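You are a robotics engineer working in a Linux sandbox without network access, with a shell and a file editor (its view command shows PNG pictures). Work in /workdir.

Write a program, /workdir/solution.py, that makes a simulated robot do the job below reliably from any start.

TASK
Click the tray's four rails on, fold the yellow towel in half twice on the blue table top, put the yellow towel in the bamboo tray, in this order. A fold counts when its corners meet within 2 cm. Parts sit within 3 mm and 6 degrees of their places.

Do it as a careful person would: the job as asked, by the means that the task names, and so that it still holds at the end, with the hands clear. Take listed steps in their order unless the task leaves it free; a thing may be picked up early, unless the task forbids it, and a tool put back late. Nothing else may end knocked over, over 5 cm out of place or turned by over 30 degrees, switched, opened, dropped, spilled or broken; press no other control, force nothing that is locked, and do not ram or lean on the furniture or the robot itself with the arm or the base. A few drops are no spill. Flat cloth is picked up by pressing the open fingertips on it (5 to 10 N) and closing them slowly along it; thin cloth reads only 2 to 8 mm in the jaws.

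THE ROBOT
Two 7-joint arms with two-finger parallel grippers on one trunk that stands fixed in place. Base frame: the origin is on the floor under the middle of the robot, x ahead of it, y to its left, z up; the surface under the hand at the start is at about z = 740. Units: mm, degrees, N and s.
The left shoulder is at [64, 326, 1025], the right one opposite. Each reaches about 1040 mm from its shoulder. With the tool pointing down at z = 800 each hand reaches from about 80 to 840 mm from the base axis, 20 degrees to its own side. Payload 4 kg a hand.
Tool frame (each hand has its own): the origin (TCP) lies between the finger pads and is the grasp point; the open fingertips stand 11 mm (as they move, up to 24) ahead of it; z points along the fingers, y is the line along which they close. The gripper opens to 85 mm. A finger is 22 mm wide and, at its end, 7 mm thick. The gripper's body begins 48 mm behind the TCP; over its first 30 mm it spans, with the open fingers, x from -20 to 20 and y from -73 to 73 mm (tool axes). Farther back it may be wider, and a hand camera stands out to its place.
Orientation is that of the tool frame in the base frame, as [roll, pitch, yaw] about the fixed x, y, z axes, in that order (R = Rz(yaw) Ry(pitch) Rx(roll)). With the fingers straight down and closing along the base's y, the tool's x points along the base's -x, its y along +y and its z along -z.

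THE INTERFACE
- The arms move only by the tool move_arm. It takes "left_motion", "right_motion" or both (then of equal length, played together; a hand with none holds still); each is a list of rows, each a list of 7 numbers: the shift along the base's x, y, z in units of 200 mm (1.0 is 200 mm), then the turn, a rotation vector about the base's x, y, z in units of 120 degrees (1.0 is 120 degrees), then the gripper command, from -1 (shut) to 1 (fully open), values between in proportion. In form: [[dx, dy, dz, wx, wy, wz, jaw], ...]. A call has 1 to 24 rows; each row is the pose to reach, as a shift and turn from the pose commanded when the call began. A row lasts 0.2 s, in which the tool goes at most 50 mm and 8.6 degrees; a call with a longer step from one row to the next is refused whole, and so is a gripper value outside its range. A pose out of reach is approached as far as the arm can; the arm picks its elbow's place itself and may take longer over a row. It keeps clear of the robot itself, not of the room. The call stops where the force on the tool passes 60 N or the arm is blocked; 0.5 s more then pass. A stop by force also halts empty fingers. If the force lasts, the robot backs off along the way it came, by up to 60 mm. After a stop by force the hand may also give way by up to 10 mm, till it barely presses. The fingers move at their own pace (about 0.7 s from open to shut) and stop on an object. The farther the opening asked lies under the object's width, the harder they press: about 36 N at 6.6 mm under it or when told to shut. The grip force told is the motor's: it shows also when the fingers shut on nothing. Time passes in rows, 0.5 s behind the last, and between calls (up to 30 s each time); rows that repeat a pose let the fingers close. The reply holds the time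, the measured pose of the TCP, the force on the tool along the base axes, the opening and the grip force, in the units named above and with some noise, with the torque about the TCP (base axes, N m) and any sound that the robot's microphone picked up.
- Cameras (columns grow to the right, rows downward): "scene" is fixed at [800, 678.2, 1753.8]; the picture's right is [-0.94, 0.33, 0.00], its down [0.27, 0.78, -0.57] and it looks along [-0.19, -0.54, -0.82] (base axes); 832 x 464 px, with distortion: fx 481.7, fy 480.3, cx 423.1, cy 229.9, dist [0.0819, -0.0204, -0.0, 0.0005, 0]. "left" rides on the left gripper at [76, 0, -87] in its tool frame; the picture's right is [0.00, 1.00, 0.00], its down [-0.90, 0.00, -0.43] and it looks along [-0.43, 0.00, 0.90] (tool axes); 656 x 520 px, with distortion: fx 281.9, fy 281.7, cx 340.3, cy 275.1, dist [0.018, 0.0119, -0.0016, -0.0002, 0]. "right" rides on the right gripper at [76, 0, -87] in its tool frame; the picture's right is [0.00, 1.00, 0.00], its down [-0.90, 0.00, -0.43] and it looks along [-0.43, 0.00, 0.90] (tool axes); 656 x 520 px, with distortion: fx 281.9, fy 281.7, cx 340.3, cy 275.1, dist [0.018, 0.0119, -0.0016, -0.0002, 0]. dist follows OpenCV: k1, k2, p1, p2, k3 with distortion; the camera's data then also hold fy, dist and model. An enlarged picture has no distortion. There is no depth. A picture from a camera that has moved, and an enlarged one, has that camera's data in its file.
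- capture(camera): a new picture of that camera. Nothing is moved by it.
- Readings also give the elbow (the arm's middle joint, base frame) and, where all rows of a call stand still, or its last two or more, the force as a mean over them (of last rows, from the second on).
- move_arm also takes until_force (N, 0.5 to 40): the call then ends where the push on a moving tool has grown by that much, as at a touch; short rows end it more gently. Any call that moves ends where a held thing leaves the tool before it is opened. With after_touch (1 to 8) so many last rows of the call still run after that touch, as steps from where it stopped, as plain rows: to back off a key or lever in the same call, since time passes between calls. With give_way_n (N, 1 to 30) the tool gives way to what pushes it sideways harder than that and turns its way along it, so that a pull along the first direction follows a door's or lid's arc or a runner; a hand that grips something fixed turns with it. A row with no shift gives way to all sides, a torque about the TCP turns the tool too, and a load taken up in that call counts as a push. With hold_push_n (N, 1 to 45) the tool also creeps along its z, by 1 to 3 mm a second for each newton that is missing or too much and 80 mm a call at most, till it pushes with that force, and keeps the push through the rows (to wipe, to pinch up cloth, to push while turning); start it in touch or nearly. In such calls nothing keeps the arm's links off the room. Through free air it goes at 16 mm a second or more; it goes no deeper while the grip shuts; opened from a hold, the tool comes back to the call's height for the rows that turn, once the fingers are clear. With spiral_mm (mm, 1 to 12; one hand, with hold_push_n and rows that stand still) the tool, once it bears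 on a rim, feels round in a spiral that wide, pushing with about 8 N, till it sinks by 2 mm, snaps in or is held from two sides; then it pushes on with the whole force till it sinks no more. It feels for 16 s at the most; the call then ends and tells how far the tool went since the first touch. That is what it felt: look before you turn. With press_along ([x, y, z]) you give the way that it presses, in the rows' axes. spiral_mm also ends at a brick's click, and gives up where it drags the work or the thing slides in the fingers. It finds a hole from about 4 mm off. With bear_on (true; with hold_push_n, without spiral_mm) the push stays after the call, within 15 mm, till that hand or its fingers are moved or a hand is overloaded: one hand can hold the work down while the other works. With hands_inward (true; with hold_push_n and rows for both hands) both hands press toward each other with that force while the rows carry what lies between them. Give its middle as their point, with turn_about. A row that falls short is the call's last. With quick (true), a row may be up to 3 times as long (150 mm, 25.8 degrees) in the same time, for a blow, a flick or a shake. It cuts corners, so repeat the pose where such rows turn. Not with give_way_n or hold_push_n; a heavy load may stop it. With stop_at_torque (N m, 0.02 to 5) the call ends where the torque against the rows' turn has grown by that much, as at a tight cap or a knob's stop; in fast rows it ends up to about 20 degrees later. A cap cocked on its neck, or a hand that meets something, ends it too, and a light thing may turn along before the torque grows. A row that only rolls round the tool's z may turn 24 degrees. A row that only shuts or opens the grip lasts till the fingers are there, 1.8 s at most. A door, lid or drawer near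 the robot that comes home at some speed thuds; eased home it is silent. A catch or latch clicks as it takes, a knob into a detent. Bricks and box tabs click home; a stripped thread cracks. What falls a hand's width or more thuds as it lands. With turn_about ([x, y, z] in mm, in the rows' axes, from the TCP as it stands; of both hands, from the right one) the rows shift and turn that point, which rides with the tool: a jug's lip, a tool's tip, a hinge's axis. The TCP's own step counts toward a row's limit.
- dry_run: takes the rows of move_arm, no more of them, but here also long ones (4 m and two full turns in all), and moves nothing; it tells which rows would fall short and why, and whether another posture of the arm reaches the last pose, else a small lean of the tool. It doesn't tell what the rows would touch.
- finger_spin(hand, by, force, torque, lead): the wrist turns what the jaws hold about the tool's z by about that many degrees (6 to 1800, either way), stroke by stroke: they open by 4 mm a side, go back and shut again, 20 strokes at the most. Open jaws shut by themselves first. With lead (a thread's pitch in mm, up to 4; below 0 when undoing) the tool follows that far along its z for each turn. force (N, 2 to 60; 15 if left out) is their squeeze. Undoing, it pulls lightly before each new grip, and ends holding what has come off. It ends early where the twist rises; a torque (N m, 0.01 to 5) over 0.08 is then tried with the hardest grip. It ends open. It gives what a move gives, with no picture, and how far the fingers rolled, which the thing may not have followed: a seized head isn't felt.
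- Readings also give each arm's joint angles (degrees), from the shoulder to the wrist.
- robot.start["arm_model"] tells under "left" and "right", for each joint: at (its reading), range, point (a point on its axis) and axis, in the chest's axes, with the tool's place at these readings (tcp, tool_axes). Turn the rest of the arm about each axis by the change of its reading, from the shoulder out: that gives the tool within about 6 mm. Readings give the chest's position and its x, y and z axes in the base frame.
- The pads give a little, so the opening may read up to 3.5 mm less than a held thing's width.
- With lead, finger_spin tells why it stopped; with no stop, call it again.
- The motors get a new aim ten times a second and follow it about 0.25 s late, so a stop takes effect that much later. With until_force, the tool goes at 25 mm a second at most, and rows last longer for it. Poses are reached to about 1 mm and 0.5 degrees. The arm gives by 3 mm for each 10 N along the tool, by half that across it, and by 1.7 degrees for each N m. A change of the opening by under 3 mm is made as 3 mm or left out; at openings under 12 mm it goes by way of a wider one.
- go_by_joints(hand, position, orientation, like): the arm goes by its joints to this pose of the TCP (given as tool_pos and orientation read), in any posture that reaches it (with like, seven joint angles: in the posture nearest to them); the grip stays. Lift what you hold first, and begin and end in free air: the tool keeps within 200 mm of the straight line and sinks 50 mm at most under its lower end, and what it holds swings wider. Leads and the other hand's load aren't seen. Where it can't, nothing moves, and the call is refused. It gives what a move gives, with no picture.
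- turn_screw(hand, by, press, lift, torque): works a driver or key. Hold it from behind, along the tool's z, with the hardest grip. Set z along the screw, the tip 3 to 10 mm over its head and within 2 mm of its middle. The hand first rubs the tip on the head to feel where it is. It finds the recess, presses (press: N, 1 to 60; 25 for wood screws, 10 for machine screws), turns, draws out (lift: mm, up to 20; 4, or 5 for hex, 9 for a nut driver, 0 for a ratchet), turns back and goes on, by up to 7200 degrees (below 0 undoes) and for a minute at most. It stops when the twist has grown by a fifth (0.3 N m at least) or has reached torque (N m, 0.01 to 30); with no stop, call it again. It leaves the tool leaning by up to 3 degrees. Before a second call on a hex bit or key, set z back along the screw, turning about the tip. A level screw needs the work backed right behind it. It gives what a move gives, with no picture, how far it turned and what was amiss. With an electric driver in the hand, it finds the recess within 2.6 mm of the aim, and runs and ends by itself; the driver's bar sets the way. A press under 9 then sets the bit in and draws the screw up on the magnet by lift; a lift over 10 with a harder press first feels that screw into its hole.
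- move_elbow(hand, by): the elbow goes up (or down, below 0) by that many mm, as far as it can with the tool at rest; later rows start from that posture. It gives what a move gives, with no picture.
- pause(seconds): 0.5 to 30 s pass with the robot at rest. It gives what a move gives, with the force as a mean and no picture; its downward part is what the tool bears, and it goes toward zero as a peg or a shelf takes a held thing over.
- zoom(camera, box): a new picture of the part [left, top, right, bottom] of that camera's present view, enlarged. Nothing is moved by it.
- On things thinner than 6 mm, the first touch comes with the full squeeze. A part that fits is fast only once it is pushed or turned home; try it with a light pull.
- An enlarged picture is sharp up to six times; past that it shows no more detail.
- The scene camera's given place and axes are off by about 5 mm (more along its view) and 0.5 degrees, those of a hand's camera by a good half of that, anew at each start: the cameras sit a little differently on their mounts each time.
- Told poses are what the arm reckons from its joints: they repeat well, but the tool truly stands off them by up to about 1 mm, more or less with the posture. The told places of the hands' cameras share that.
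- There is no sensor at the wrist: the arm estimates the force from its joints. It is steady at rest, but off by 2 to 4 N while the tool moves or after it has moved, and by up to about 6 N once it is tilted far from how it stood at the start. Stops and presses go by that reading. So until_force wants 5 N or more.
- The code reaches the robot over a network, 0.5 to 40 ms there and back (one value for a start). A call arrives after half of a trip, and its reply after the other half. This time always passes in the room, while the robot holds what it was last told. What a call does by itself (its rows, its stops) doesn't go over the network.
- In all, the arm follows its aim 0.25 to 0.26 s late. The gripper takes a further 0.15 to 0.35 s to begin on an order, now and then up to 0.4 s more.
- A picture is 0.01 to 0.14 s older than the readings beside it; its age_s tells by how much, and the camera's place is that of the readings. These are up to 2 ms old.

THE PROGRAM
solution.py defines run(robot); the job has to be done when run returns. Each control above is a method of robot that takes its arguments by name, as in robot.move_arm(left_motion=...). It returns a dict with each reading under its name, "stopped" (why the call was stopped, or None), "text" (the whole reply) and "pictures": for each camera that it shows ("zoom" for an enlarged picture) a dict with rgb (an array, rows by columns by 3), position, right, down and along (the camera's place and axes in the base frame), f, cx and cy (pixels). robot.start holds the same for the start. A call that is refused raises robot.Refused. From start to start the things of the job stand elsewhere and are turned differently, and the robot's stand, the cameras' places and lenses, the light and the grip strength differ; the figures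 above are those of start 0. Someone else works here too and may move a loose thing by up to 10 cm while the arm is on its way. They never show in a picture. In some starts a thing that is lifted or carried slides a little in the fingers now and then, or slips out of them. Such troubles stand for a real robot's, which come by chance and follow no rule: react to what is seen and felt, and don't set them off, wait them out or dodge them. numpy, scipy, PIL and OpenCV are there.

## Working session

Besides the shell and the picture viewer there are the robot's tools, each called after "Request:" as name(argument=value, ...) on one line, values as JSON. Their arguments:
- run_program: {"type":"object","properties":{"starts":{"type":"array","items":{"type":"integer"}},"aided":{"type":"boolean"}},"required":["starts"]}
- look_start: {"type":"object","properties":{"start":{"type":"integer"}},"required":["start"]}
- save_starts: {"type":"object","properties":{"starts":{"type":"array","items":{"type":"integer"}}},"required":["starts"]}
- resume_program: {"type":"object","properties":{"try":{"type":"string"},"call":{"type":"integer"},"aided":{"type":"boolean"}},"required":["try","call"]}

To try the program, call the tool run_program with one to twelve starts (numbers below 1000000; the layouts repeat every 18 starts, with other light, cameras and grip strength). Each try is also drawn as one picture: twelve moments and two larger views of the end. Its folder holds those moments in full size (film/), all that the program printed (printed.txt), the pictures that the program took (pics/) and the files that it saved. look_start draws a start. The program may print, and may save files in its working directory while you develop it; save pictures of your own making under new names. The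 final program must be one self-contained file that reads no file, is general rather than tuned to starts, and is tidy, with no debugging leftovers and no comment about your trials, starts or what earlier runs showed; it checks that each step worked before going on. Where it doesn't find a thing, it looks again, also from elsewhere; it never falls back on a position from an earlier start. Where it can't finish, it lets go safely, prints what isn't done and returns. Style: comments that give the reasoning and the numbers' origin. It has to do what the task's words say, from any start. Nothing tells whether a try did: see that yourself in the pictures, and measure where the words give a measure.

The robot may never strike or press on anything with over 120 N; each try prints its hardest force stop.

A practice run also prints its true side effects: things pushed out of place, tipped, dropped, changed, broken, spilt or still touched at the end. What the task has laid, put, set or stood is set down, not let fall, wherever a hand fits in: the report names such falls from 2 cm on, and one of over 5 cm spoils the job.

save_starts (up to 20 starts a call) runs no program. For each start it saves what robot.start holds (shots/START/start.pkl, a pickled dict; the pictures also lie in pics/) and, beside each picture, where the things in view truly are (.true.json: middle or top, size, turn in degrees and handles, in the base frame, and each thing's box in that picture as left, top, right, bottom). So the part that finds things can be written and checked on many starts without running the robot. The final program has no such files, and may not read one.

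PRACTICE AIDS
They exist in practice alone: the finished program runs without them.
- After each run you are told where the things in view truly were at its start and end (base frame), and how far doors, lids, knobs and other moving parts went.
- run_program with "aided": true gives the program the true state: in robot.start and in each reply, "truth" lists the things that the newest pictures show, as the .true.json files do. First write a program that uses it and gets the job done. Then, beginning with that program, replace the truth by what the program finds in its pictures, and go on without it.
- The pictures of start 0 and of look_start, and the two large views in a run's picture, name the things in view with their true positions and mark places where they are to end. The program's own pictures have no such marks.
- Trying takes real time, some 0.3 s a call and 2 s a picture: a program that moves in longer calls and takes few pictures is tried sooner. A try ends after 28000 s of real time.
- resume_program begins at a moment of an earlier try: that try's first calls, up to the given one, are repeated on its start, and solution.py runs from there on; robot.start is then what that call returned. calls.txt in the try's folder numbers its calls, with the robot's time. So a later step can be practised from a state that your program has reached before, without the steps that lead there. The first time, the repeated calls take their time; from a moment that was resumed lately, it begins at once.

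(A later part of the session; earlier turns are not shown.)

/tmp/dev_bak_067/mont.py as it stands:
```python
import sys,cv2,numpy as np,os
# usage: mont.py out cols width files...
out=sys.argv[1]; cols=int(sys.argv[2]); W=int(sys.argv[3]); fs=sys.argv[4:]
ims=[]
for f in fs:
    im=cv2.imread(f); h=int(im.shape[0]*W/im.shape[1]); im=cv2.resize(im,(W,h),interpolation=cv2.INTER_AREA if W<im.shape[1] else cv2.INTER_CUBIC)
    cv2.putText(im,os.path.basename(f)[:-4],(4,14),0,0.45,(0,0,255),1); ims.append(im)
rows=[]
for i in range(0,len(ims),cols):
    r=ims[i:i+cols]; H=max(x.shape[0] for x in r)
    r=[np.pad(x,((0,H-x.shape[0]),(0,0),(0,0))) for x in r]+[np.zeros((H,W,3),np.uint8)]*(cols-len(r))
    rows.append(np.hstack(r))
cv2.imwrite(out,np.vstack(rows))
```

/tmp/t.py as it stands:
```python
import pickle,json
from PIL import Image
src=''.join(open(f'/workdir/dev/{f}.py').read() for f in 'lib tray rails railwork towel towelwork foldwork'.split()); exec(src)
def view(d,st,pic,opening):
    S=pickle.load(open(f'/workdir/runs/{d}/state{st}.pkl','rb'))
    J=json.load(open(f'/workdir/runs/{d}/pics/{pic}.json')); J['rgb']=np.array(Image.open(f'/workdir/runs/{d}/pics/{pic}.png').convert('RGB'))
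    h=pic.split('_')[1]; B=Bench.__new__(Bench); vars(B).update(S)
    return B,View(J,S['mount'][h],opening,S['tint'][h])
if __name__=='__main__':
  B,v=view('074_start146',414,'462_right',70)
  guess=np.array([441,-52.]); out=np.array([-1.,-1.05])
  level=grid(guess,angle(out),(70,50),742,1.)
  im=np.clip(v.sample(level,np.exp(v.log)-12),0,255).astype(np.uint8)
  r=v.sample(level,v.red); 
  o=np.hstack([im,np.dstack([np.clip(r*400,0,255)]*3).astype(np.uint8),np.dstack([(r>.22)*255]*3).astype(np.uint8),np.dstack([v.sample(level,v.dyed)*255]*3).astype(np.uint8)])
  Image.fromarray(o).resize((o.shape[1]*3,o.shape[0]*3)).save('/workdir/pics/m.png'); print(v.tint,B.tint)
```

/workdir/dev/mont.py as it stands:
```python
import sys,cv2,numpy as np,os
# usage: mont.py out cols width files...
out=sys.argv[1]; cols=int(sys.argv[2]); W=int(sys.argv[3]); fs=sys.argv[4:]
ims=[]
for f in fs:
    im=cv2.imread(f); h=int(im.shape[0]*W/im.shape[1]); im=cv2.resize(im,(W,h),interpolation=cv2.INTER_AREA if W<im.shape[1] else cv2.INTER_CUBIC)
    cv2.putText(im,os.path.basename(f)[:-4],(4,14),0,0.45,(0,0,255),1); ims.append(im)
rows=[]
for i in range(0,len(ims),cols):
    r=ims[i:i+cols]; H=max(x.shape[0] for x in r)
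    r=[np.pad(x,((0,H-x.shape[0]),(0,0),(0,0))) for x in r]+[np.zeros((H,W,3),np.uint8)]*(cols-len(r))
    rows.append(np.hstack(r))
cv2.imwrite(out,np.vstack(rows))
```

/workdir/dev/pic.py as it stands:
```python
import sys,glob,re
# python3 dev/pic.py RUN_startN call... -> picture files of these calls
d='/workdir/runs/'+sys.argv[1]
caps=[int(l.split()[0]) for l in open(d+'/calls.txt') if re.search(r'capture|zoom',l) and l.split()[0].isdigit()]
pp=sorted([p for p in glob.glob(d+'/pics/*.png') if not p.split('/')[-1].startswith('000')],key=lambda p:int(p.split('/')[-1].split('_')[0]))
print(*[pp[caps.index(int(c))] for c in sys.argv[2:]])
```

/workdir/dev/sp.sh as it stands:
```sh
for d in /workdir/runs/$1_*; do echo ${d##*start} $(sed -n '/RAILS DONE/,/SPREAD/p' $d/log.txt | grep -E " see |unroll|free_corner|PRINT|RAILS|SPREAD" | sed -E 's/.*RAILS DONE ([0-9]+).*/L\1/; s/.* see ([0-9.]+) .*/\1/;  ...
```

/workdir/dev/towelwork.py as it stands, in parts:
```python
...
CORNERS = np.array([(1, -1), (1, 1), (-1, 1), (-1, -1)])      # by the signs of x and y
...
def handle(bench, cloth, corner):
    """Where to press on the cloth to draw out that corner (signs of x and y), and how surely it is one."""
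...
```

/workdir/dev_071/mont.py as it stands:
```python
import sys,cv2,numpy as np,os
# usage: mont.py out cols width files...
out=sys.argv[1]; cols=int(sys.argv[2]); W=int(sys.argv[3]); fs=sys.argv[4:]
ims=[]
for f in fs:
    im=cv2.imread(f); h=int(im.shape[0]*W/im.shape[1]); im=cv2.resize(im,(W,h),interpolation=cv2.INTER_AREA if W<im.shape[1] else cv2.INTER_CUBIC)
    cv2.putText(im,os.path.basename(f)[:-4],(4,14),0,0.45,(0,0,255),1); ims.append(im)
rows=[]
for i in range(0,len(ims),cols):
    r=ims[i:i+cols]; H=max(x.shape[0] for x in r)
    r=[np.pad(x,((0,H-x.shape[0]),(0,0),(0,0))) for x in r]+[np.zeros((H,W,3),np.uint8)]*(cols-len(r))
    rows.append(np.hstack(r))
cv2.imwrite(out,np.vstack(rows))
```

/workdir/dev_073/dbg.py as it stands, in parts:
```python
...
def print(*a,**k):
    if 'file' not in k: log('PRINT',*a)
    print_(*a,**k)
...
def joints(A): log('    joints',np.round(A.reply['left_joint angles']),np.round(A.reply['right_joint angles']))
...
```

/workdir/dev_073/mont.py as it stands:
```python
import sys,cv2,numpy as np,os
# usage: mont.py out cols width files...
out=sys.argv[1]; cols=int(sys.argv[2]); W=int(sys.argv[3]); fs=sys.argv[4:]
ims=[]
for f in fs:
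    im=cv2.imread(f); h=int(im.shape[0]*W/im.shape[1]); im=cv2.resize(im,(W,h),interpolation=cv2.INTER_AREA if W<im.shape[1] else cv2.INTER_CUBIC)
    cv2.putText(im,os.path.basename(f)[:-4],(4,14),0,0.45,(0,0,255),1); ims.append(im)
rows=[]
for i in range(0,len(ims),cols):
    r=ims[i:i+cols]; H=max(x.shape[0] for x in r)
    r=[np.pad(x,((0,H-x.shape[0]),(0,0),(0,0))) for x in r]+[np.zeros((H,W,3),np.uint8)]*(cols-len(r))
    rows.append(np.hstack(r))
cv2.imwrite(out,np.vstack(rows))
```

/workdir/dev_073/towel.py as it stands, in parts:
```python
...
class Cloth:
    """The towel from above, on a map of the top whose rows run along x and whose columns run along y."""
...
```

```bash
cd /workdir; sh dev/sp.sh 074; for s in 148 150; do echo == $s; grep -E "see |< unroll|< free|PRINT|STOP" runs/074_start$s/log.txt | tail -24 | cut -c1-220; done
```

```text
144 L0 0.23 0.41 0.57 0.84 0.93 0.95 T 0.91 U3 0.75 0.98 S
145 L1 0.23 0.46 0.59 0.85 0.93 0.95 T 0.91 U2 0.81 0.97 0.98 U1 0.77 0.99 S
146 L2 0.22 0.40 0.57 0.63 0.57 0.69 0.90 1.01 S
147 L3 0.22 0.34 0.34 ! 0.34 0.46 0.52 ! 0.51 0.53 ! 0.53 0.54 0.64 0.55 0.68 0.77 S
148 L4 0.22 0.40 0.93 0.98 U1 0.76 0.99 1.00 U0 0.79 0.88 1.00 1.01 U2 0.67 1.01 1.01 U3 S
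150 L6 0.23 0.47 0.64 0.83 0.84 T 0.83 U3 0.63 0.91 0.92 T 0.90 U3 0.68 0.95 0.96 T 0.94 U1 S
151 L7 0.22 0.42 0.66 0.65 0.75 0.91 0.92 T 0.87 U3 0.72 0.99 S
153 L9 0.23 0.55 0.92 0.92 T 0.90 U3 0.73 0.97 0.98 T 0.93 U2 0.81 1.00 S
155 L11 0.23 0.51 0.99 S
157 L13 0.23 0.56 0.91 0.92 T 0.92 U3 0.75 0.99 S
159 L15 0.23 0.63 0.89 0.90 T 0.87 U2 0.76 0.92 0.95 U1 0.74 0.95 1.01 S
160 L16 0.25 0.44 0.46 0.58 0.68 0.95 0.99 S
== 148
[216 296s] see 0.22 [[569,59,741],[505,-73,746],[658,-182,741],[694,23,748]] (147 188 208 130 257 212) 0.22 808
[229 314s] see 0.40 [[516,104,741],[511,-66,742],[705,-183,743],[707,230,744]] (170 227 413 229 344 355) 0.39 785
[242 331s] see 0.93 [[387,251,741],[397,-202,741],[698,-193,742],[686,210,741]] (453 301 403 302 542 503) 0.92 768
[255 345s] see 0.98 [[387,254,741],[396,-190,741],[706,-188,742],[684,246,741]] (444 310 435 297 545 523) 0.97 751
[255 345s] < free_corner False [10.2 10.2  3.6  3.6] [450.5 310.3 444.2 308.2]
[267 361s] < unroll None side 1 [10.2 10.2  3.6  3.6] [450.5 310.3 444.2 308.2]
[270 365s] see 0.76 [[384,135,741],[396,-191,741],[704,-198,742],[685,135,741]] (326 308 334 301 462 436) 0.75 769
[285 383s] see 0.99 [[387,255,741],[400,-190,741],[709,-187,742],[686,250,741]] (445 309 438 299 547 525) 0.99 749
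[302 402s] see 1.00 [[390,255,741],[393,-195,741],[705,-195,742],[688,243,741]] (450 312 438 298 549 528) 1.00 748
[302 402s] < free_corner False [14.5 14.5  3.8  3.8] [454.1 312.3 449.9 311.8]
[312 415s] < unroll None side 0 [14.5 14.5  3.8  3.8] [454.1 312.3 449.9 311.8]
[315 418s] see 0.79 [[352,261,741],[336,-187,741],[594,-191,742],[587,231,741]] (448 258 422 237 513 488) 0.79 771
[335 440s] see 0.88 [[365,225,741],[392,-217,741],[704,-193,741],[587,226,741]] (443 313 435 222 538 484) 0.86 758
[350 459s] see 1.00 [[385,265,741],[388,-182,741],[696,-185,742],[685,252,741]] (447 308 437 300 547 526) 1.00 748
[367 480s] see 1.01 [[383,255,741],[392,-198,741],[704,-194,741],[683,243,741]] (453 312 438 300 552 528) 1.00 748
[367 480s] < free_corner False [12.9 12.9  4.3  3.9] [453.6 312.6 452.7 313.2]
[377 492s] < unroll None side 2 [12.9 12.9  4.3  3.9] [453.6 312.6 452.7 313.2]
[383 497s] see 0.67 [[498,251,741],[506,-193,741],[725,-192,741],[688,242,741]] (444 219 436 190 498 472) 0.65 758
[396 510s] see 1.01 [[386,256,741],[393,-198,741],[707,-194,742],[687,242,741]] (454 314 436 301 553 529) 1.00 748
[409 525s] see 1.01 [[388,257,741],[396,-193,741],[708,-191,741],[689,247,741]] (450 312 438 301 551 529) 0.99 748
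[409 525s] < free_corner False [15.  15.   3.4  3.9] [457.4 314.2 449.8 313.5]
[421 540s] < unroll None side 3 [15.  15.   3.4  3.9] [457.4 314.2 449.8 313.5]
== 150
[48 72s] PRINT Trying again, because the jaws missed the rail
[79 116s]   STOP stopped in row 9 (right hand): it sank and bears again, or is held from two sides snap
[167 234s]   STOP stopped in row 9 (right hand): it sank and bears again, or is held from two sides snap
[221 309s]   STOP stopped in row 9 (right hand): it sank and bears again, or is held from two sides snap
[239 342s] see 0.23 [[508,109,741],[505,-34,741],[683,-53,741],[629,137,741]] (143 179 198 124 238 211) 0.22 809
[252 360s] see 0.47 [[474,108,741],[509,-41,741],[702,-192,741],[691,226,741]] (153 245 418 247 377 323) 0.46 792
[267 381s] see 0.64 [[387,251,741],[490,-17,741],[683,-160,741],[700,264,741]] (287 240 424 313 506 351) 0.63 773
[283 400s] see 0.83 [[343,155,741],[438,-209,741],[698,-177,746],[652,218,741]] (376 262 398 315 486 478) 0.79 765
[298 420s] see 0.84 [[385,265,741],[399,-125,741],[660,-161,741],[700,262,741]] (390 263 425 315 507 490) 0.82 762
[309 432s] < free_corner True [ 9.8  9.8 28.3 15.6] [433.5 291.3 373.5 283.4]
[312 434s] see 0.83 [[384,259,741],[409,-127,741],[674,-154,741],[690,249,741]] (387 266 403 306 505 469) 0.81 759
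[324 448s] < unroll None side 3 [ 8.1  5.6 24.8  8.1] [424.  315.  376.9 279.3]
[327 452s] see 0.63 [[386,285,741],[411,-17,741],[675,-52,741],[692,259,741]] (303 266 311 307 444 394) 0.62 784
[344 473s] see 0.91 [[334,190,741],[444,-210,741],[703,-188,741],[642,235,741]] (415 260 427 311 528 487) 0.88 755
[359 491s] see 0.92 [[390,273,741],[409,-152,741],[675,-165,741],[699,260,741]] (425 266 426 309 523 504) 0.91 757
[372 505s] < free_corner True [ 7.8  7.8  5.2 23.6] [428.2 317.4 394.3 309.2]
[375 509s] see 0.90 [[389,258,741],[419,-163,741],[695,-144,741],[699,274,741]] (422 277 418 310 505 519) 0.89 759
[387 524s] < unroll None side 3 [20.8  6.2 13.9 33.6] [418.5 314.6 385.7 308.7]
[390 528s] see 0.68 [[389,258,741],[420,-61,741],[703,-29,741],[698,275,741]] (321 285 304 309 425 436) 0.67 772
[407 549s] see 0.95 [[391,243,741],[418,-197,741],[703,-181,741],[700,244,741]] (441 285 425 309 526 523) 0.93 756
[422 567s] see 0.96 [[385,252,741],[420,-190,741],[705,-166,741],[699,260,741]] (443 286 426 314 526 529) 0.95 756
[435 582s] < free_corner True [ 3.6  3.8  5.8 17.4] [433.3 314.9 423.4 311.8]
[438 586s] see 0.94 [[385,232,741],[426,-199,741],[725,-147,741],[697,268,741]] (433 303 416 314 509 540) 0.93 757
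[450 601s] < unroll None side 1 [15.1  4.2 11.7 15.1] [414.5 315.7 436.1 309.9]
```

```bash
cd /workdir; python3 dev/mont.py pics/m.png 5 380 $(ls runs/074_start148/c[0-9]*.png | tail -10) $(ls runs/074_start150/c[0-9]*.png | tail -10)
```

```text
(no output)
```

View /workdir/pics/m.png

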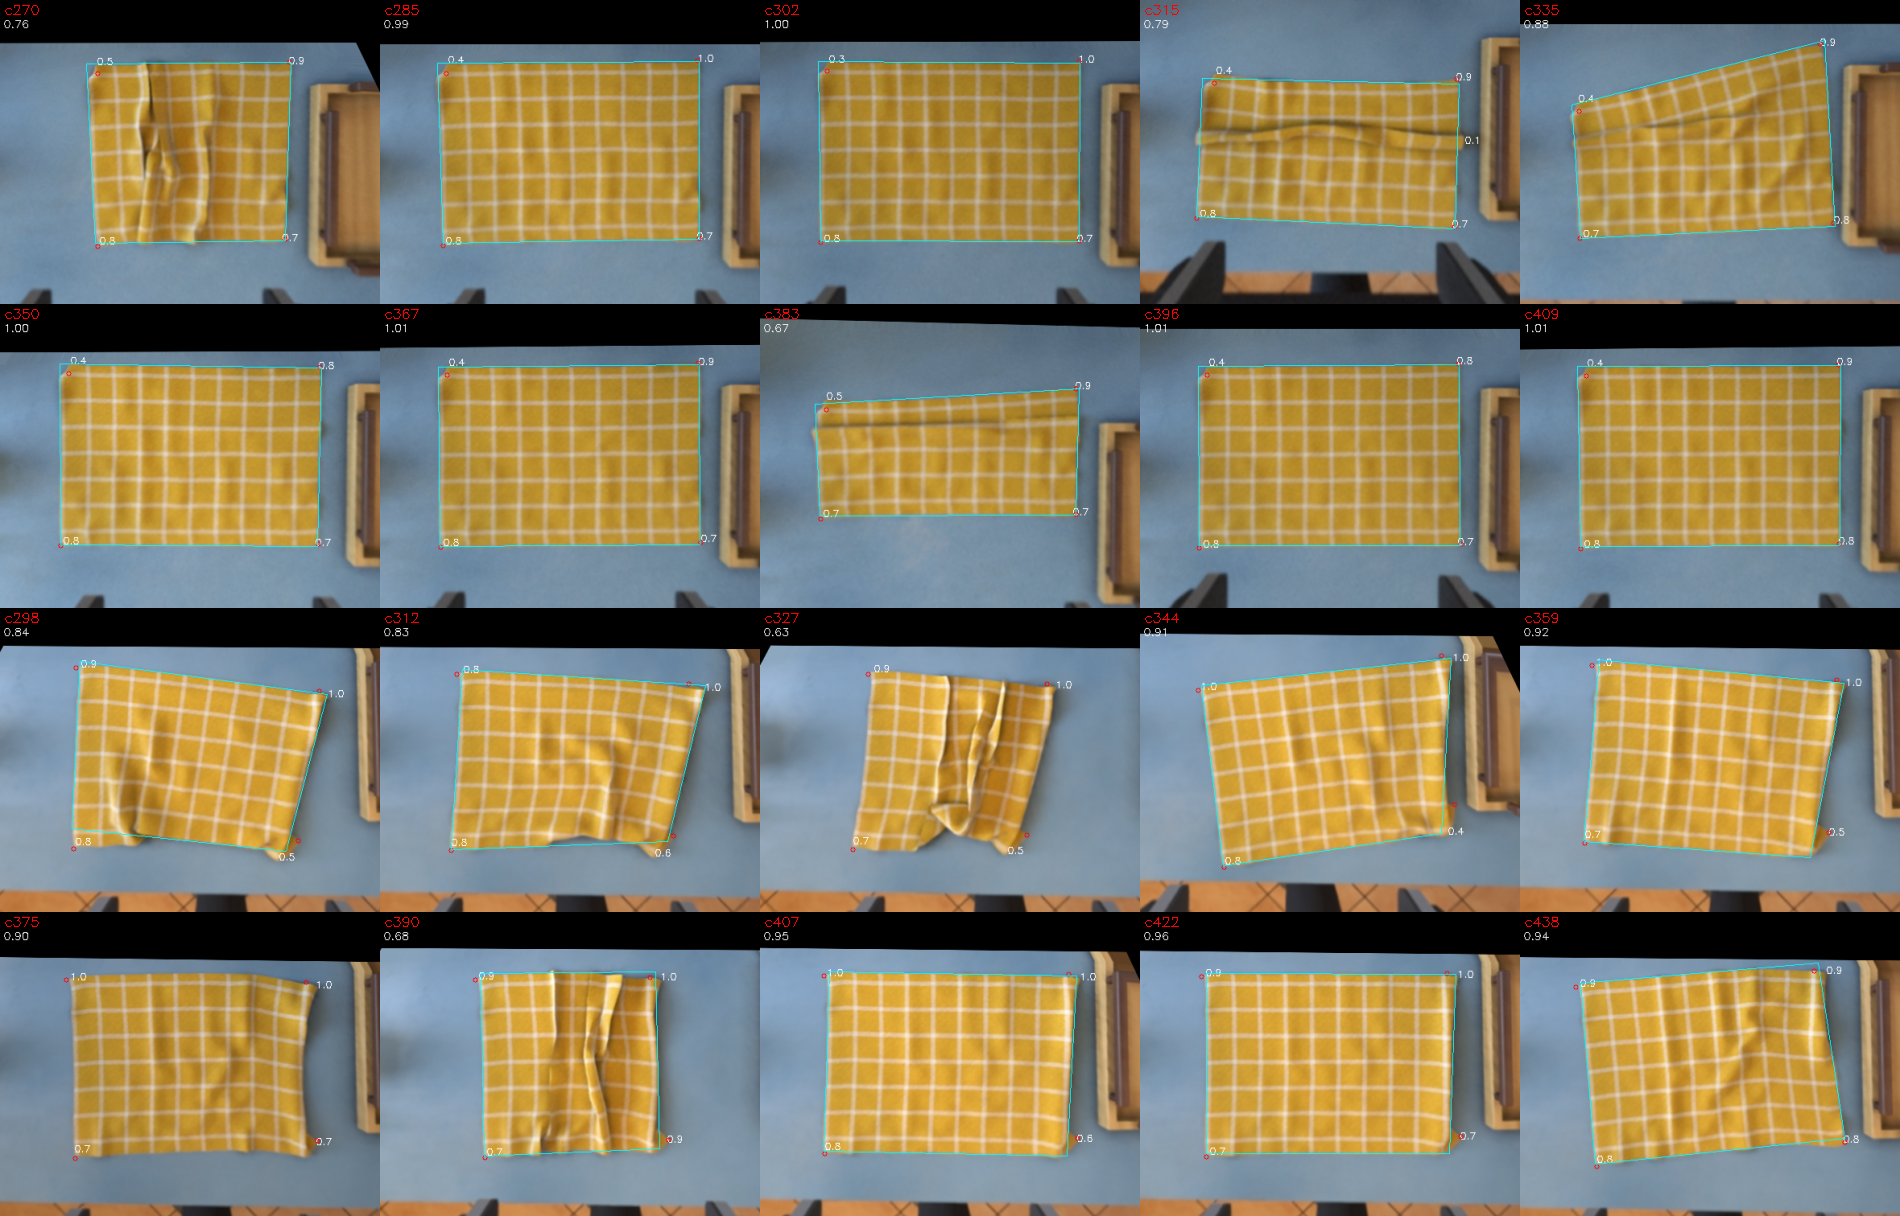

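```bash
cd /workdir; grep -E "see |< unroll|< free|PRINT|STOP|slid" runs/074_start147/log.txt | tail -32 | cut -c1-230; grep -E "STOP.*limit" runs/074_start147/log.txt | sed 's/^\[\([0-9]*\) .*/\1/' | while read n; do grep -B3 -E "^$n " runs/074_start147/joints.txt | cut -c1-200; echo; done
```

```text
[53 80s] PRINT Trying again, because the right hand missed the rail
[189 274s] see 0.22 [[471,-77,757],[505,-183,741],[688,-145,742],[548,9,742]] (112 187 208 116 228 197) 0.21 798
[199 290s]   slid [[369,-136,31],[447,-213,1],[666,-160,1],[478,33,1]] (114 225 269 203 299 248) w 0.00 0.00 tips [[402,244,0],[401,-183,3]] top 47
[204 295s] see 0.34 [[352,-139,761],[447,-213,741],[666,-160,741],[475,31,741]] (122 225 270 211 315 246) 0.32 790
[212 304s]   slid [[399,-169,0],[486,-218,1],[704,-162,0],[472,30,1]] (100 225 301 212 305 248) w 0.00 0.00 tips [[691,-184,5],[401,-183,2]] top 51
[221 313s] see 0.34 [[381,-185,760],[486,-218,741],[703,-161,741],[472,30,741]] (112 224 300 234 323 248) 0.33 790
[224 313s]   STOP stopped in row 15 (right hand): the force on the tool passed its limit at 65 N (the readings are from after the stop) (hand on the other arm) None
[224 317s] PRINT Trying again, because stopped in row 15 (right hand): the force on the tool passed its limit at 65 N (the readings are from after the stop) (hand on the other arm)
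[231 325s] see 0.34 [[381,-185,760],[486,-218,741],[703,-161,741],[472,30,741]] (112 224 300 234 323 248) 0.33 790
[240 337s]   slid [[383,-190,0],[490,-205,1],[704,-63,1],[418,106,1]] (108 257 332 298 345 319) w 0.00 0.00 tips [[389,245,0],[390,-185,1]] top 57
[245 343s] see 0.46 [[382,-197,741],[490,-205,741],[704,-63,741],[418,106,741]] (108 257 332 305 349 319) 0.45 797
[253 353s]   slid [[387,-197,1],[481,-205,1],[704,-189,1],[411,108,1]] (94 224 417 306 317 321) w 0.00 0.00 tips [[691,-185,4],[402,-184,2]] top 55
[262 365s] see 0.52 [[383,-197,741],[480,-205,741],[708,-183,741],[410,108,741]] (97 229 417 306 325 321) 0.50 796
[265 365s]   STOP stopped in row 11 (left hand): the force on the tool passed its limit at 64 N (the readings are from after the stop) (hand on the other arm) None
[265 368s] PRINT Trying again, because stopped in row 11 (left hand): the force on the tool passed its limit at 64 N (the readings are from after the stop) (hand on the other arm)
[275 378s] see 0.51 [[383,-197,741],[480,-205,741],[708,-183,741],[410,108,741]] (97 229 417 306 325 321) 0.50 796
[283 388s]   slid [[386,-189,1],[480,-205,1],[712,-179,1],[396,116,1]] (95 233 432 305 326 332) w 0.00 0.00 tips [[398,242,0],[398,-183,2]] top 54
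[288 393s] see 0.53 [[383,-189,741],[480,-205,741],[712,-179,741],[396,116,741]] (98 233 432 305 329 332) 0.51 795
[291 393s]   STOP stopped in row 16 (right hand): the force on the tool passed its limit at 60 N (the readings are from after the stop) None
[291 397s] PRINT Trying again, because stopped in row 16 (right hand): the force on the tool passed its limit at 60 N (the readings are from after the stop)
[301 407s] see 0.53 [[383,-189,741],[480,-205,741],[712,-179,741],[396,116,741]] (98 233 432 305 329 332) 0.51 795
[309 417s]   slid [[384,-191,1],[480,-206,1],[718,-162,1],[385,115,1]] (97 242 433 306 335 335) w 0.00 0.00 tips [[397,242,0],[397,-182,2]] top 54
[317 425s] see 0.54 [[381,-191,741],[480,-206,741],[718,-162,741],[385,115,741]] (100 242 433 306 338 335) 0.52 795
[326 438s]   slid [[443,-78,1],[576,-173,1],[844,-123,1],[595,195,1]] (163 273 404 312 404 368) w 0.00 0.00 tips [[829,174,2],[830,-119,4]] top 35
[337 449s] see 0.64 [[443,-78,741],[576,-173,741],[846,-153,741],[595,195,741]] (163 271 429 312 410 368) 0.63 775
[347 464s]   slid [[386,-187,1],[580,-240,1],[699,-197,1],[517,97,1]] (201 127 346 313 313 343) w 0.00 0.00 tips [[690,-187,4],[404,-183,1]] top 40
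[356 474s] see 0.55 [[391,-189,742],[579,-240,741],[732,-211,741],[516,97,741]] (195 156 376 312 342 343) 0.54 778
[366 487s]   slid [[505,-70,1],[640,-79,1],[868,129,1],[458,237,1]] (135 309 424 311 414 365) w 0.00 0.00 tips [[400,242,0],[693,243,5]] top 38
[379 499s] see 0.68 [[505,-70,741],[640,-79,741],[868,129,741],[457,237,741]] (135 309 425 311 414 365) 0.68 778
[387 508s]   slid [[435,-65,1],[656,-76,1],[833,178,1],[391,247,0]] (221 310 447 315 466 418) w 0.00 0.00 tips [[403,242,1],[404,-181,0]] top 34
[398 517s] see 0.77 [[434,-65,741],[656,-76,741],[833,179,741],[392,245,741]] (222 310 446 313 468 416) 0.75 774
[406 528s]   slid [[391,-126,1],[848,-119,1],[838,193,1],[391,189,1]] (457 312 447 315 549 551) w 0.00 0.00 tips [[828,-114,6],[404,-113,1]] top 7
216 move_arm 308 [687, -173, 846] [29, 72, -27, 26, 14, 66, 56] [412, 142, 1160] [402, -300, 851] [5, 22, 1, 122, 0, 36, 82] [219, -321, 1414]
218 move_arm 309 [688, -49, 848] [27, 68, -20, 28, 19, 79, 58] [412, 160, 1182] [402, -300, 851] [5, 22, 1, 122, 0, 36, 82] [219, -321, 1414]
220 move_arm 313 [400, 400, 1019] [-12, 8, 0, 104, 0, 69, 12] [113, 347, 1442] [503, -51, 1070] [42, 30, 18, 62, -9, 89, -26] [223, -193, 1388]
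224 move_arm 317 [583, 76, 907] [4, 43, -29, 77, 10, 57, 66] [343, 315, 1337] [502, -48, 930] [33, 31, 7, 88, -13, 57, 10] [245, -217, 1385]

257 move_arm 358 [686, -178, 845] [34, 74, -23, 19, 18, 71, 27] [397, 109, 1146] [402, -300, 852] [-2, 23, -9, 121, 6, 37, 101] [220, -341, 1414]
259 move_arm 360 [688, -49, 846] [27, 69, -20, 28, 20, 79, 31] [412, 159, 1180] [402, -300, 852] [-2, 23, -9, 121, 6, 37, 101] [220, -341, 1414]
261 move_arm 365 [401, 400, 1020] [-19, 8, -8, 103, 1, 69, 11] [111, 353, 1442] [506, -16, 1070] [41, 33, 13, 56, -7, 91, -30] [239, -180, 1375]
265 move_arm 368 [536, 103, 908] [16, 35, -10, 85, 1, 57, -72] [292, 269, 1371] [473, 34, 921] [34, 34, -1, 86, -15, 53, 8] [256, -206, 1376]

284 move_arm 390 [397, 243, 852] [-1, 24, -21, 120, 14, 38, -23] [231, 340, 1409] [397, -183, 851] [33, 24, 12, 118, -8, 39, -20] [210, -240, 1407]
285 move_arm 391 [397, 243, 851] [-1, 24, -20, 120, 14, 38, -23] [232, 340, 1409] [397, -183, 851] [33, 25, 12, 117, -8, 39, -20] [212, -239, 1407]
287 move_arm 393 [400, 400, 1020] [-27, 8, -17, 103, 2, 69, 9] [109, 361, 1442] [508, -25, 1071] [40, 33, 11, 58, -6, 90, -30] [239, -189, 1379]
291 move_arm 397 [560, 56, 904] [9, 48, -39, 71, 28, 70, 56] [366, 291, 1311] [446, 52, 920] [38, 32, -2, 88, -9, 52, 4] [239, -194, 1380]
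```

```bash
cd /workdir; python3 dev/mont.py pics/m.png 5 380 $(ls runs/074_start147/c[0-9]*.png | tail -15)
```

```text
(no output)
```

View /workdir/pics/m.png

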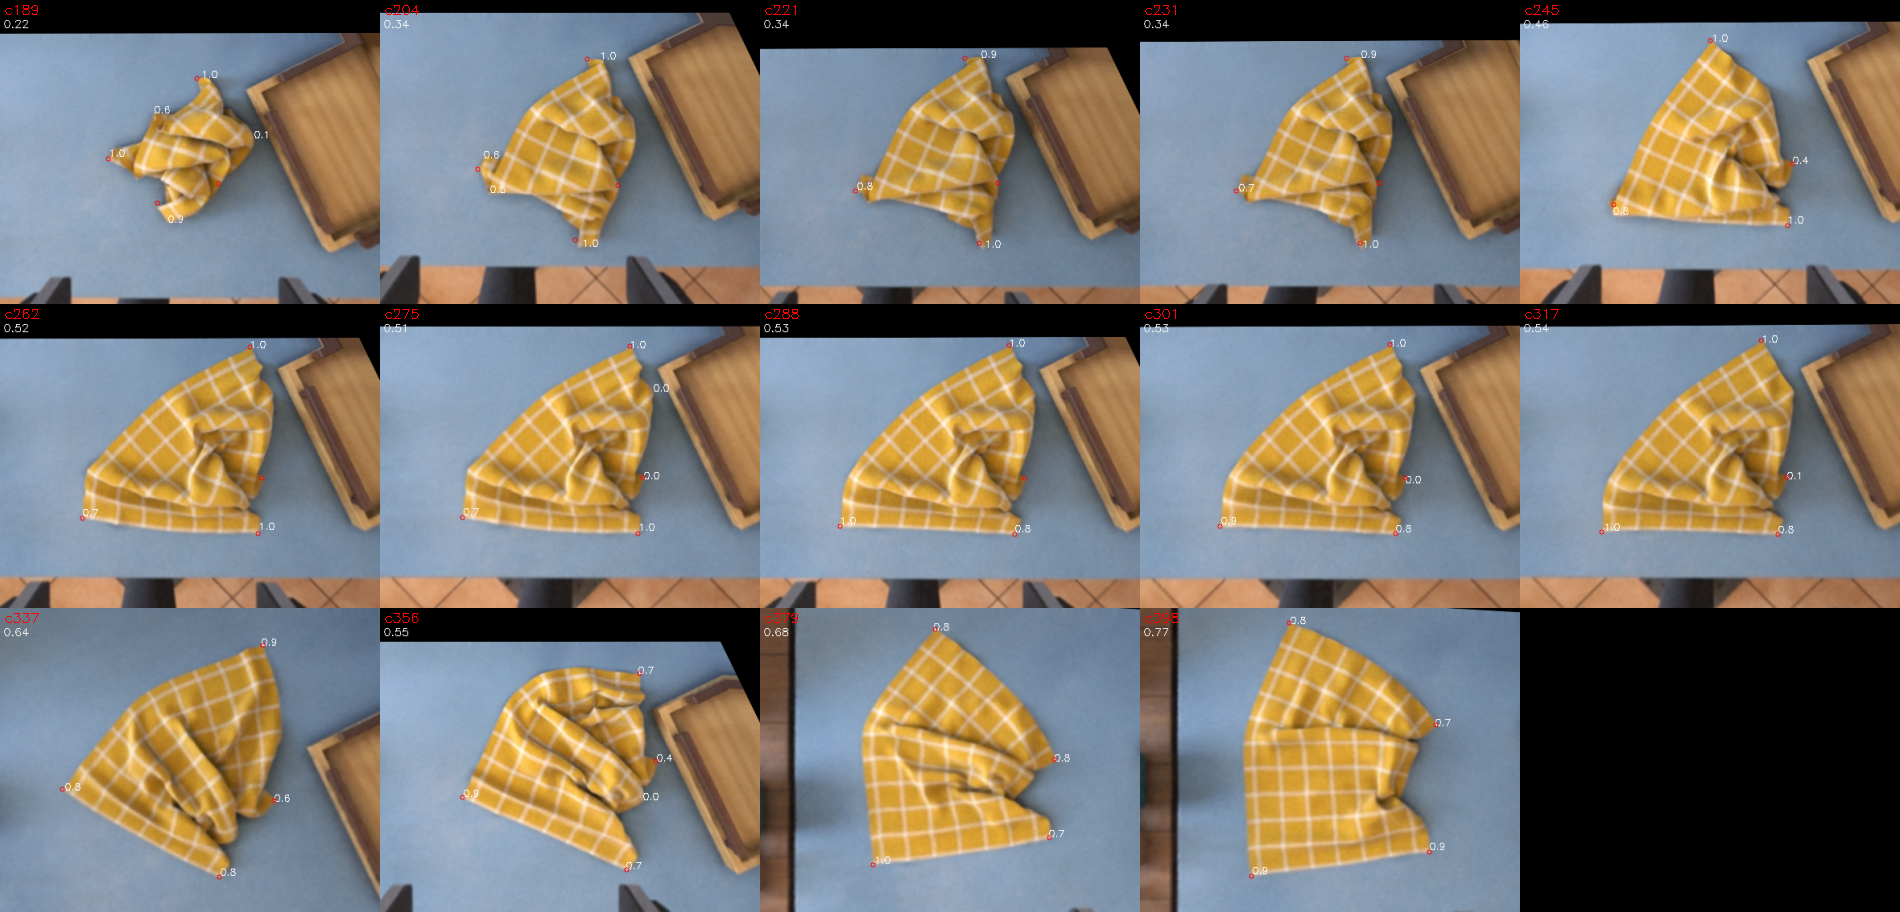

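```bash
cd /workdir; cat > /tmp/a.py <<'E'
import re,glob,json,numpy as np
R=[]
for d in sorted(glob.glob('/workdir/runs/07[0-4]_*')):
    J=[(int(l.split()[0]),[json.loads(x) for x in re.findall(r'\[.*?\]',l)]) for l in open(d+'/joints.txt')]
    for (n,a),(m,b) in zip(J,J[1:]):
        if len(a)==6 and all(870<a[k][2]<900 and 765<b[k][2]<785 for k in(0,3)):
            l=np.array(b[0][:2]); r=np.array(b[3][:2]); R.append((np.linalg.norm(l-r),d[-12:],m,l,r,l-r))
R.sort(key=lambda r:r[0]); print(len(R))
for r in R:
    if r[0]<235 or r[5][1]<-30: print('%.0f'%r[0],*r[1:])
E
python3 /tmp/a.py; grep -h "other arm" runs/07[0-4]_*/log.txt | grep STOP | wc -l;  grep -l "STOP.*limit" runs/07[0-4]_*/log.txt
cat > /tmp/t2.py <<'E'
exec(open('/tmp/t.py').read().split("if __name__")[0])
import subprocess
for st in (221,262,288):
    pic=subprocess.check_output(['python3','/workdir/dev/pic.py','074_start147',str(st-1)]).decode().split('/')[-1][:-5]
    if 'right' not in pic: pic=subprocess.check_output(['python3','/workdir/dev/pic.py','074_start147',str(st)]).decode().split('/')[-1][:-5]
    B,v=view('074_start147',st,pic,85); C=Cloth(B,v)
    print(st,[(np.round(handle(B,C,c)[0]),round(handle(B,C,c)[1],2)) for c in CORNERS])
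E
sed -i 's/str(st-1)/str(st)/' /tmp/t2.py; python3 /tmp/t2.py
```

```text
676
74 073_start130 372 [499 179] [425 177] [74  2]
77 073_start140 485 [511 173] [434 181] [77 -8]
88 071_start104 266 [583 -60] [ 644 -123] [-61  63]
91 072_start122 459 [ 621 -173] [ 530 -173] [91  0]
91 072_start113 397 [517 186] [426 178] [91  8]
92 073_start140 195 [ 710 -119] [ 768 -191] [-58  72]
92 073_start140 289 [544 205] [472 147] [72 58]
94 071_start104 215 [ 709 -115] [ 771 -186] [-62  71]
109 072_start122 445 [638 237] [529 243] [109  -6]
116 073_start132 561 [577 -74] [463 -51] [114 -23]
117 072_start114 225 [486 102] [504 -14] [-18 116]
118 072_start115 246 [527  59] [553 -56] [-26 115]
119 /071_start96 231 [488 104] [506 -14] [-18 118]
122 073_start140 505 [581 -35] [460 -47] [121  12]
126 073_start133 506 [535 -37] [409 -32] [126  -5]
126 073_start136 201 [470  76] [488 -49] [-18 125]
127 072_start111 272 [480  44] [502 -81] [-22 125]
127 073_start134 231 [467  35] [507 -86] [-40 121]
129 073_start135 211 [462  71] [460 -58] [  2 129]
130 073_start137 318 [384  18] [491 -56] [-107   74]
132 072_start112 220 [678  20] [548  40] [130 -20]
132 073_start129 221 [488  36] [500 -95] [-12 131]
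133 071_start100 200 [478  79] [490 -53] [-12 132]
133 072_start103 249 [457  76] [458 -57] [ -1 133]
133 073_start139 246 [461  76] [457 -57] [  4 133]
134 073_start130 227 [527  81] [512 -52] [ 15 133]
136 072_start116 229 [478  40] [502 -94] [-24 134]
137 /071_start98 273 [474  40] [502 -94] [-28 134]
138 072_start120 229 [712 -11] [574 -15] [138   4]
138 072_start117 211 [464  79] [459 -59] [  5 138]
138 073_start133 525 [611  74] [475  49] [136  25]
139 074_start153 213 [463  75] [458 -64] [  5 139]
140 /071_start99 212 [457  76] [460 -64] [ -3 140]
140 071_start103 232 [461  82] [457 -58] [  4 140]
141 074_start146 229 [748 -13] [607  -8] [141  -5]
142 074_start148 234 [527  91] [512 -50] [ 15 141]
142 073_start130 411 [599  57] [457  47] [142  10]
143 073_start138 211 [713 -11] [570 -15] [143   4]
144 073_start131 215 [595  70] [453  47] [142  23]
144 074_start157 232 [459  82] [457 -62] [  2 144]
145 073_start130 392 [557 -20] [412 -30] [145  10]
146 072_start113 177 [597  72] [453  51] [144  21]
150 074_start160 218 [809  80] [659  74] [150   6]
151 072_start122 180 [734 168] [769  21] [-35 147]
151 071_start107 259 [585  69] [441  22] [144  47]
152 071_start104 200 [735 169] [769  21] [-34 148]
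152 073_start140 180 [734 169] [768  21] [-34 148]
153 074_start151 241 [682  68] [538  16] [144  52]
157 074_start147 195 [552  -9] [ 474 -145] [ 78 136]
159 074_start160 367 [668  -8] [509  -5] [159  -3]
160 074_start145 517 [629 -10] [469 -13] [160   3]
160 071_start106 225 [810  81] [816 -79] [ -6 160]
160 074_start159 220 [426 108] [446 -51] [-20 159]
161 074_start155 242 [632 253] [472 236] [160  17]
161 074_start157 364 [622  -8] [461  -8] [161   0]
161 074_start151 458 [622 -14] [461 -16] [161   2]
161 074_start159 414 [632  -8] [471  -6] [161  -2]
161 074_start146 380 [629 259] [469 240] [160  19]
161 074_start146 393 [642 -18] [481 -29] [161  11]
162 071_start110 214 [750 -11] [ 763 -172] [-13 161]
162 074_start144 398 [628  -5] [466  -6] [162   1]
162 072_start124 203 [808  81] [812 -81] [ -4 162]
162 074_start160 354 [666 265] [504 257] [162   8]
162 074_start151 445 [625 262] [463 253] [162   9]
163 074_start144 385 [624 273] [462 260] [162  13]
163 074_start157 351 [621 272] [459 259] [162  13]
163 074_start155 255 [648 -21] [485 -27] [163   6]
164 074_start155 194 [493  36] [ 511 -127] [-18 163]
164 074_start145 504 [628 270] [464 258] [164  12]
165 074_start159 401 [633 271] [468 264] [165   7]
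167 073_start137 183 [490  43] [ 513 -122] [-23 165]
169 073_start136 186 [609  93] [591 -75] [ 18 168]
169 071_start100 188 [610  93] [591 -75] [ 19 168]
170 071_start101 199 [486  36] [ 510 -132] [-24 168]
171 072_start119 315 [487  36] [ 505 -134] [-18 170]
171 074_start153 407 [652 248] [481 235] [171  13]
172 074_start147 322 [602 -18] [ 700 -159] [-98 141]
172 073_start138 423 [605  93] [515 -54] [ 90 147]
177 /071_start99 200 [583  67] [ 616 -107] [-33 174]
177 074_start153 420 [663   2] [489 -32] [174  34]
177 071_start103 220 [581  67] [ 616 -107] [-35 174]
178 073_start133 233 [682  66] [ 716 -109] [-34 175]
178 073_start135 199 [583  64] [ 617 -111] [-34 175]
178 074_start153 200 [582  68] [ 617 -107] [-35 175]
178 074_start157 219 [581  68] [ 616 -107] [-35 175]
179 072_start117 199 [580  67] [ 616 -108] [-36 175]
179 074_start150 244 [635 114] [666 -62] [-31 176]
179 074_start144 205 [683 166] [715 -10] [-32 176]
179 073_start131 339 [622  -9] [443  -5] [179  -4]
179 073_start139 234 [583  66] [ 616 -110] [-33 176]
179 /071_start98 260 [632  17] [ 666 -159] [-34 176]
179 072_start116 216 [632  17] [ 666 -159] [-34 176]
179 073_start134 218 [634  18] [ 668 -158] [-34 176]
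179 073_start129 208 [631  18] [ 666 -158] [-35 176]
179 073_start139 452 [463 224] [486  46] [-23 178]
180 072_start103 237 [580  68] [ 617 -108] [-37 176]
180 072_start111 259 [633  17] [ 665 -160] [-32 177]
180 074_start159 204 [532 116] [564 -61] [-32 177]
180 072_start114 213 [632 119] [665 -58] [-33 177]
180 073_start132 218 [633 118] [666 -59] [-33 177]
181 072_start115 232 [685  69] [ 715 -109] [-30 178]
181 073_start135 415 [464 222] [480  42] [-16 180]
181 073_start140 524 [612  62] [432  79] [180 -17]
181 074_start145 262 [632 116] [664 -62] [-32 178]
181 /071_start97 226 [683  66] [ 717 -112] [-34 178]
182 /071_start96 216 [630 116] [664 -63] [-34 179]
183 073_start136 350 [591 131] [512 -34] [ 79 165]
183 074_start155 180 [635 -29] [ 643 -212] [ -8 183]
184 073_start137 170 [636 -26] [ 642 -210] [ -6 184]
184 /070_start71 214 [557 153] [467  -8] [ 90 161]
185 071_start101 186 [638 -24] [ 644 -209] [ -6 185]
185 072_start119 302 [635 -25] [ 644 -210] [ -9 185]
186 072_start112 306 [368 142] [371 -44] [ -3 186]
187 /070_start71 249 [568 114] [468 -44] [100 158]
188 073_start137 261 [653  -7] [465  -9] [188   2]
188 /070_start71 284 [562 122] [485 -50] [ 77 172]
189 073_start136 293 [639  -1] [450  -4] [189   3]
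190 074_start147 362 [524  81] [691  -9] [-167   90]
191 073_start137 250 [654 278] [463 280] [191  -2]
193 074_start148 221 [679  20] [ 646 -170] [ 33 190]
194 073_start130 215 [681  18] [ 644 -172] [ 37 190]
194 073_start138 355 [640 315] [447 298] [193  17]
194 071_start104 230 [791 202] [611 130] [180  72]
194 073_start138 366 [660  27] [466  18] [194   9]
195 071_start108 203 [616 149] [723 -14] [-107  163]
195 073_start136 282 [632 282] [437 285] [195  -3]
198 071_start110 232 [621 104] [589 -91] [ 32 195]
199 074_start153 309 [498   2] [ 414 -178] [ 84 180]
199 073_start131 328 [636 278] [437 284] [199  -6]
200 074_start153 240 [598 -87] [ 421 -180] [177  93]
200 074_start144 218 [707 230] [537 124] [170 106]
200 073_start130 456 [690 116] [494 158] [196 -42]
201 074_start159 248 [576 -68] [ 393 -150] [183  82]
201 074_start151 339 [612 -81] [ 431 -168] [181  87]
201 074_start145 339 [590 -96] [ 414 -193] [176  97]
201 074_start144 282 [574 -88] [ 400 -189] [174 101]
201 074_start150 364 [595 -76] [ 406 -145] [189  69]
202 074_start157 258 [605 -95] [ 424 -184] [181  89]
202 074_start150 303 [396 241] [478  56] [-82 185]
202 072_start122 192 [758 222] [582 122] [176 100]
203 072_start113 378 [ 610 -132] [ 408 -150] [202  18]
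203 074_start150 427 [596 -85] [ 419 -184] [177  99]
206 072_start112 368 [383  67] [ 410 -137] [-27 204]
207 073_start133 489 [469 210] [477   3] [ -8 207]
207 073_start133 494 [459 210] [467   3] [ -8 207]
208 073_start129 436 [460 213] [477   6] [-17 207]
208 074_start147 403 [656 -57] [448 -52] [208  -5]
209 073_start129 431 [471 213] [487   5] [-16 208]
212 074_start148 340 [592 217] [380 203] [212  14]
214 073_start132 388 [721 170] [566  22] [155 148]
214 072_start124 286 [ 712 -120] [501 -82] [211 -38]
215 071_start100 224 [ 664 -131] [ 450 -112] [214 -19]
217 /071_start99 324 [ 660 -117] [ 443 -117] [217   0]
217 074_start148 372 [456 138] [457 -79] [ -1 217]
217 071_start103 300 [666 -94] [449 -96] [217   2]
217 071_start107 326 [ 653 -131] [ 436 -137] [217   6]
217 /071_start99 236 [ 658 -104] [441 -97] [217  -7]
217 074_start151 261 [461 124] [627 -16] [-166  140]
217 071_start103 256 [ 658 -106] [441 -94] [217 -12]
218 074_start147 236 [476  11] [ 390 -189] [ 86 200]
218 072_start111 301 [ 644 -128] [435 -67] [209 -61]
218 /071_start96 456 [697 -56] [482 -92] [215  36]
218 071_start103 430 [ 651 -104] [ 433 -105] [218   1]
218 073_start135 235 [662 172] [444 171] [218   1]
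218 072_start117 267 [ 655 -110] [ 437 -102] [218  -8]
218 072_start115 275 [652 -91] [434 -82] [218  -9]
218 072_start112 289 [ 650 -112] [ 432 -124] [218  12]
218 /071_start96 257 [ 650 -100] [432 -87] [218 -13]
218 071_start108 307 [644 -98] [427 -73] [217 -25]
219 074_start150 317 [ 643 -103] [430 -54] [213 -49]
219 072_start113 430 [642 169] [424 152] [218  17]
219 074_start153 259 [698 -80] [ 483 -120] [215  40]
219 072_start103 273 [ 666 -102] [448 -84] [218 -18]
219 072_start112 241 [445  78] [628 -42] [-183  120]
219 074_start153 323 [468 155] [488 -63] [-20 218]
219 071_start108 351 [656 185] [437 184] [219   1]
219 072_start117 320 [655 175] [436 174] [219   1]
219 /071_start98 299 [ 642 -104] [ 423 -106] [219   2]
219 072_start117 235 [665 -91] [446 -89] [219  -2]
219 /071_start96 345 [ 655 -119] [ 436 -110] [219  -9]
219 072_start112 351 [641 128] [422 119] [219   9]
219 074_start150 443 [662 187] [444 164] [218  23]
219 /071_start96 389 [464 153] [474 -66] [-10 219]
219 074_start151 358 [693 -75] [474 -85] [219  10]
219 071_start103 388 [474 138] [463 -81] [ 11 219]
219 /071_start97 298 [ 648 -128] [ 429 -117] [219 -11]
219 074_start157 274 [693 -95] [ 476 -127] [217  32]
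219 071_start104 312 [588 207] [375 154] [213  53]
220 074_start145 413 [658 206] [440 180] [218  26]
220 074_start150 380 [667 -77] [448 -61] [219 -16]
220 074_start145 358 [469 126] [509 -90] [-40 216]
220 072_start122 334 [463 165] [513 -49] [-50 214]
220 /071_start96 301 [660 185] [440 182] [220   3]
220 073_start133 305 [653 162] [433 165] [220  -3]
220 071_start103 517 [663 165] [443 170] [220  -5]
220 /071_start99 280 [662 189] [442 184] [220   5]
220 074_start148 414 [ 660 -119] [ 440 -124] [220   5]
220 074_start159 264 [465 156] [487 -63] [-22 219]
220 /071_start99 368 [638 144] [645 -76] [ -7 220]
220 074_start159 312 [657 222] [440 185] [217  37]
220 072_start111 399 [478 151] [469 -69] [  9 220]
220 074_start148 260 [656 188] [436 179] [220   9]
220 071_start103 474 [637 158] [647 -62] [-10 220]
220 072_start114 251 [638 -85] [419 -61] [219 -24]
220 073_start130 251 [659 165] [440 189] [219 -24]
220 072_start113 224 [490 165] [476 -55] [ 14 220]
221 071_start104 326 [ 613 -109] [395 -74] [218 -35]
221 072_start111 369 [505 202] [328  70] [177 132]
221 072_start122 388 [566 166] [602 -52] [-36 218]
221 074_start148 307 [634 141] [634 -80] [  0 221]
221 071_start107 381 [458 142] [454 -79] [  4 221]
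221 071_start103 344 [660 189] [439 182] [221   7]
221 072_start103 326 [659 163] [438 170] [221  -7]
221 072_start115 328 [661 165] [440 172] [221  -7]
221 072_start122 430 [472 143] [480 -78] [ -8 221]
221 074_start144 298 [673 -92] [ 454 -125] [219  33]
222 073_start139 271 [662 165] [440 166] [222  -1]
224 073_start130 561 [663 223] [444 178] [219  45]
226 073_start132 273 [658 177] [432 187] [226 -10]
227 074_start150 257 [684 204] [488  90] [196 114]
227 073_start135 602 [667 198] [441 179] [226  19]
227 073_start135 502 [661 200] [435 179] [226  21]
227 073_start129 247 [659 173] [432 174] [227  -1]
228 072_start124 305 [738 153] [722 -74] [ 16 227]
228 072_start124 320 [454 200] [499 -24] [-45 224]
229 073_start133 614 [660 174] [431 175] [229  -1]
229 073_start132 365 [662 177] [433 180] [229  -3]
229 073_start133 397 [665 176] [436 173] [229   3]
229 073_start133 261 [501 -34] [ 701 -146] [-200  112]
230 073_start129 339 [663 174] [433 174] [230   0]
230 073_start130 582 [410 172] [612  62] [-202  110]
230 073_start139 363 [662 180] [432 176] [230   4]
231 072_start111 350 [666 -86] [ 445 -153] [221  67]
231 074_start148 320 [ 580 -172] [ 349 -171] [231  -1]
231 074_start146 249 [483 117] [672 -16] [-189  133]
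232 073_start139 545 [670 187] [438 181] [232   6]
233 074_start145 275 [684 211] [487  87] [197 124]
233 073_start135 327 [665 214] [437 165] [228  49]
234 073_start132 230 [679 219] [482  93] [197 126]
234 072_start113 194 [673 -27] [440  -5] [233 -22]
235 072_start120 248 [468 104] [670 -16] [-202  120]
257 071_start107 310 [ 586 -156] [353 -48] [ 233 -108]
257 073_start131 263 [ 646 -164] [ 396 -103] [250 -61]
263 072_start120 320 [586 -94] [353  27] [ 233 -121]
270 071_start104 283 [661  91] [401 162] [260 -71]
271 074_start150 332 [658 -53] [396  17] [262 -70]
277 072_start120 351 [ 599 -168] [333 -92] [266 -76]
278 072_start115 261 [681 188] [406 232] [275 -44]
281 072_start112 273 [ 651 -133] [374 -84] [277 -49]
282 072_start122 320 [680 194] [401 237] [279 -43]
285 073_start129 233 [691 187] [410 236] [281 -49]
287 072_start112 318 [653 165] [369 203] [284 -38]
287 074_start145 394 [769 181] [486 228] [283 -47]
288 072_start114 620 [728  16] [449  86] [279 -70]
289 073_start139 602 [593   9] [338 145] [ 255 -136]
291 073_start132 489 [695  78] [409 129] [286 -51]
291 073_start132 525 [707  57] [425 130] [282 -73]
292 073_start139 310 [708  51] [418  84] [290 -33]
293 073_start135 584 [711  11] [426  78] [285 -67]
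294 073_start139 527 [704  13] [414  63] [290 -50]
294 073_start132 450 [659 -54] [382  46] [ 277 -100]
297 073_start135 545 [713   6] [426  82] [287 -76]
299 073_start139 489 [711  21] [416  69] [295 -48]
301 072_start114 268 [671 -28] [373  17] [298 -45]
368 074_start147 343 [ 824 -134] [461 -74] [363 -60]
16
runs/072_start115/log.txt
runs/072_start120/log.txt
runs/073_start132/log.txt
runs/073_start134/log.txt
runs/074_start147/log.txt
221 [(array([ 689., -183.]), np.float32(0.94)), (array([620., -92.]), np.float64(0.3)), (array([476.,  11.]), np.float32(0.79)), (array([ 390., -193.]), np.float32(1.0))]
262 [(array([ 691., -179.]), np.float32(0.96)), (array([590., -16.]), np.float64(0.3)), (array([423.,  94.]), np.float32(0.74)), (array([ 399., -186.]), np.float32(0.99))]
288 [(array([ 695., -174.]), np.float32(0.96)), (array([592., -12.]), np.float64(0.3)), (array([410., 103.]), np.float32(0.95)), (array([ 398., -178.]), np.float32(0.83))]
```

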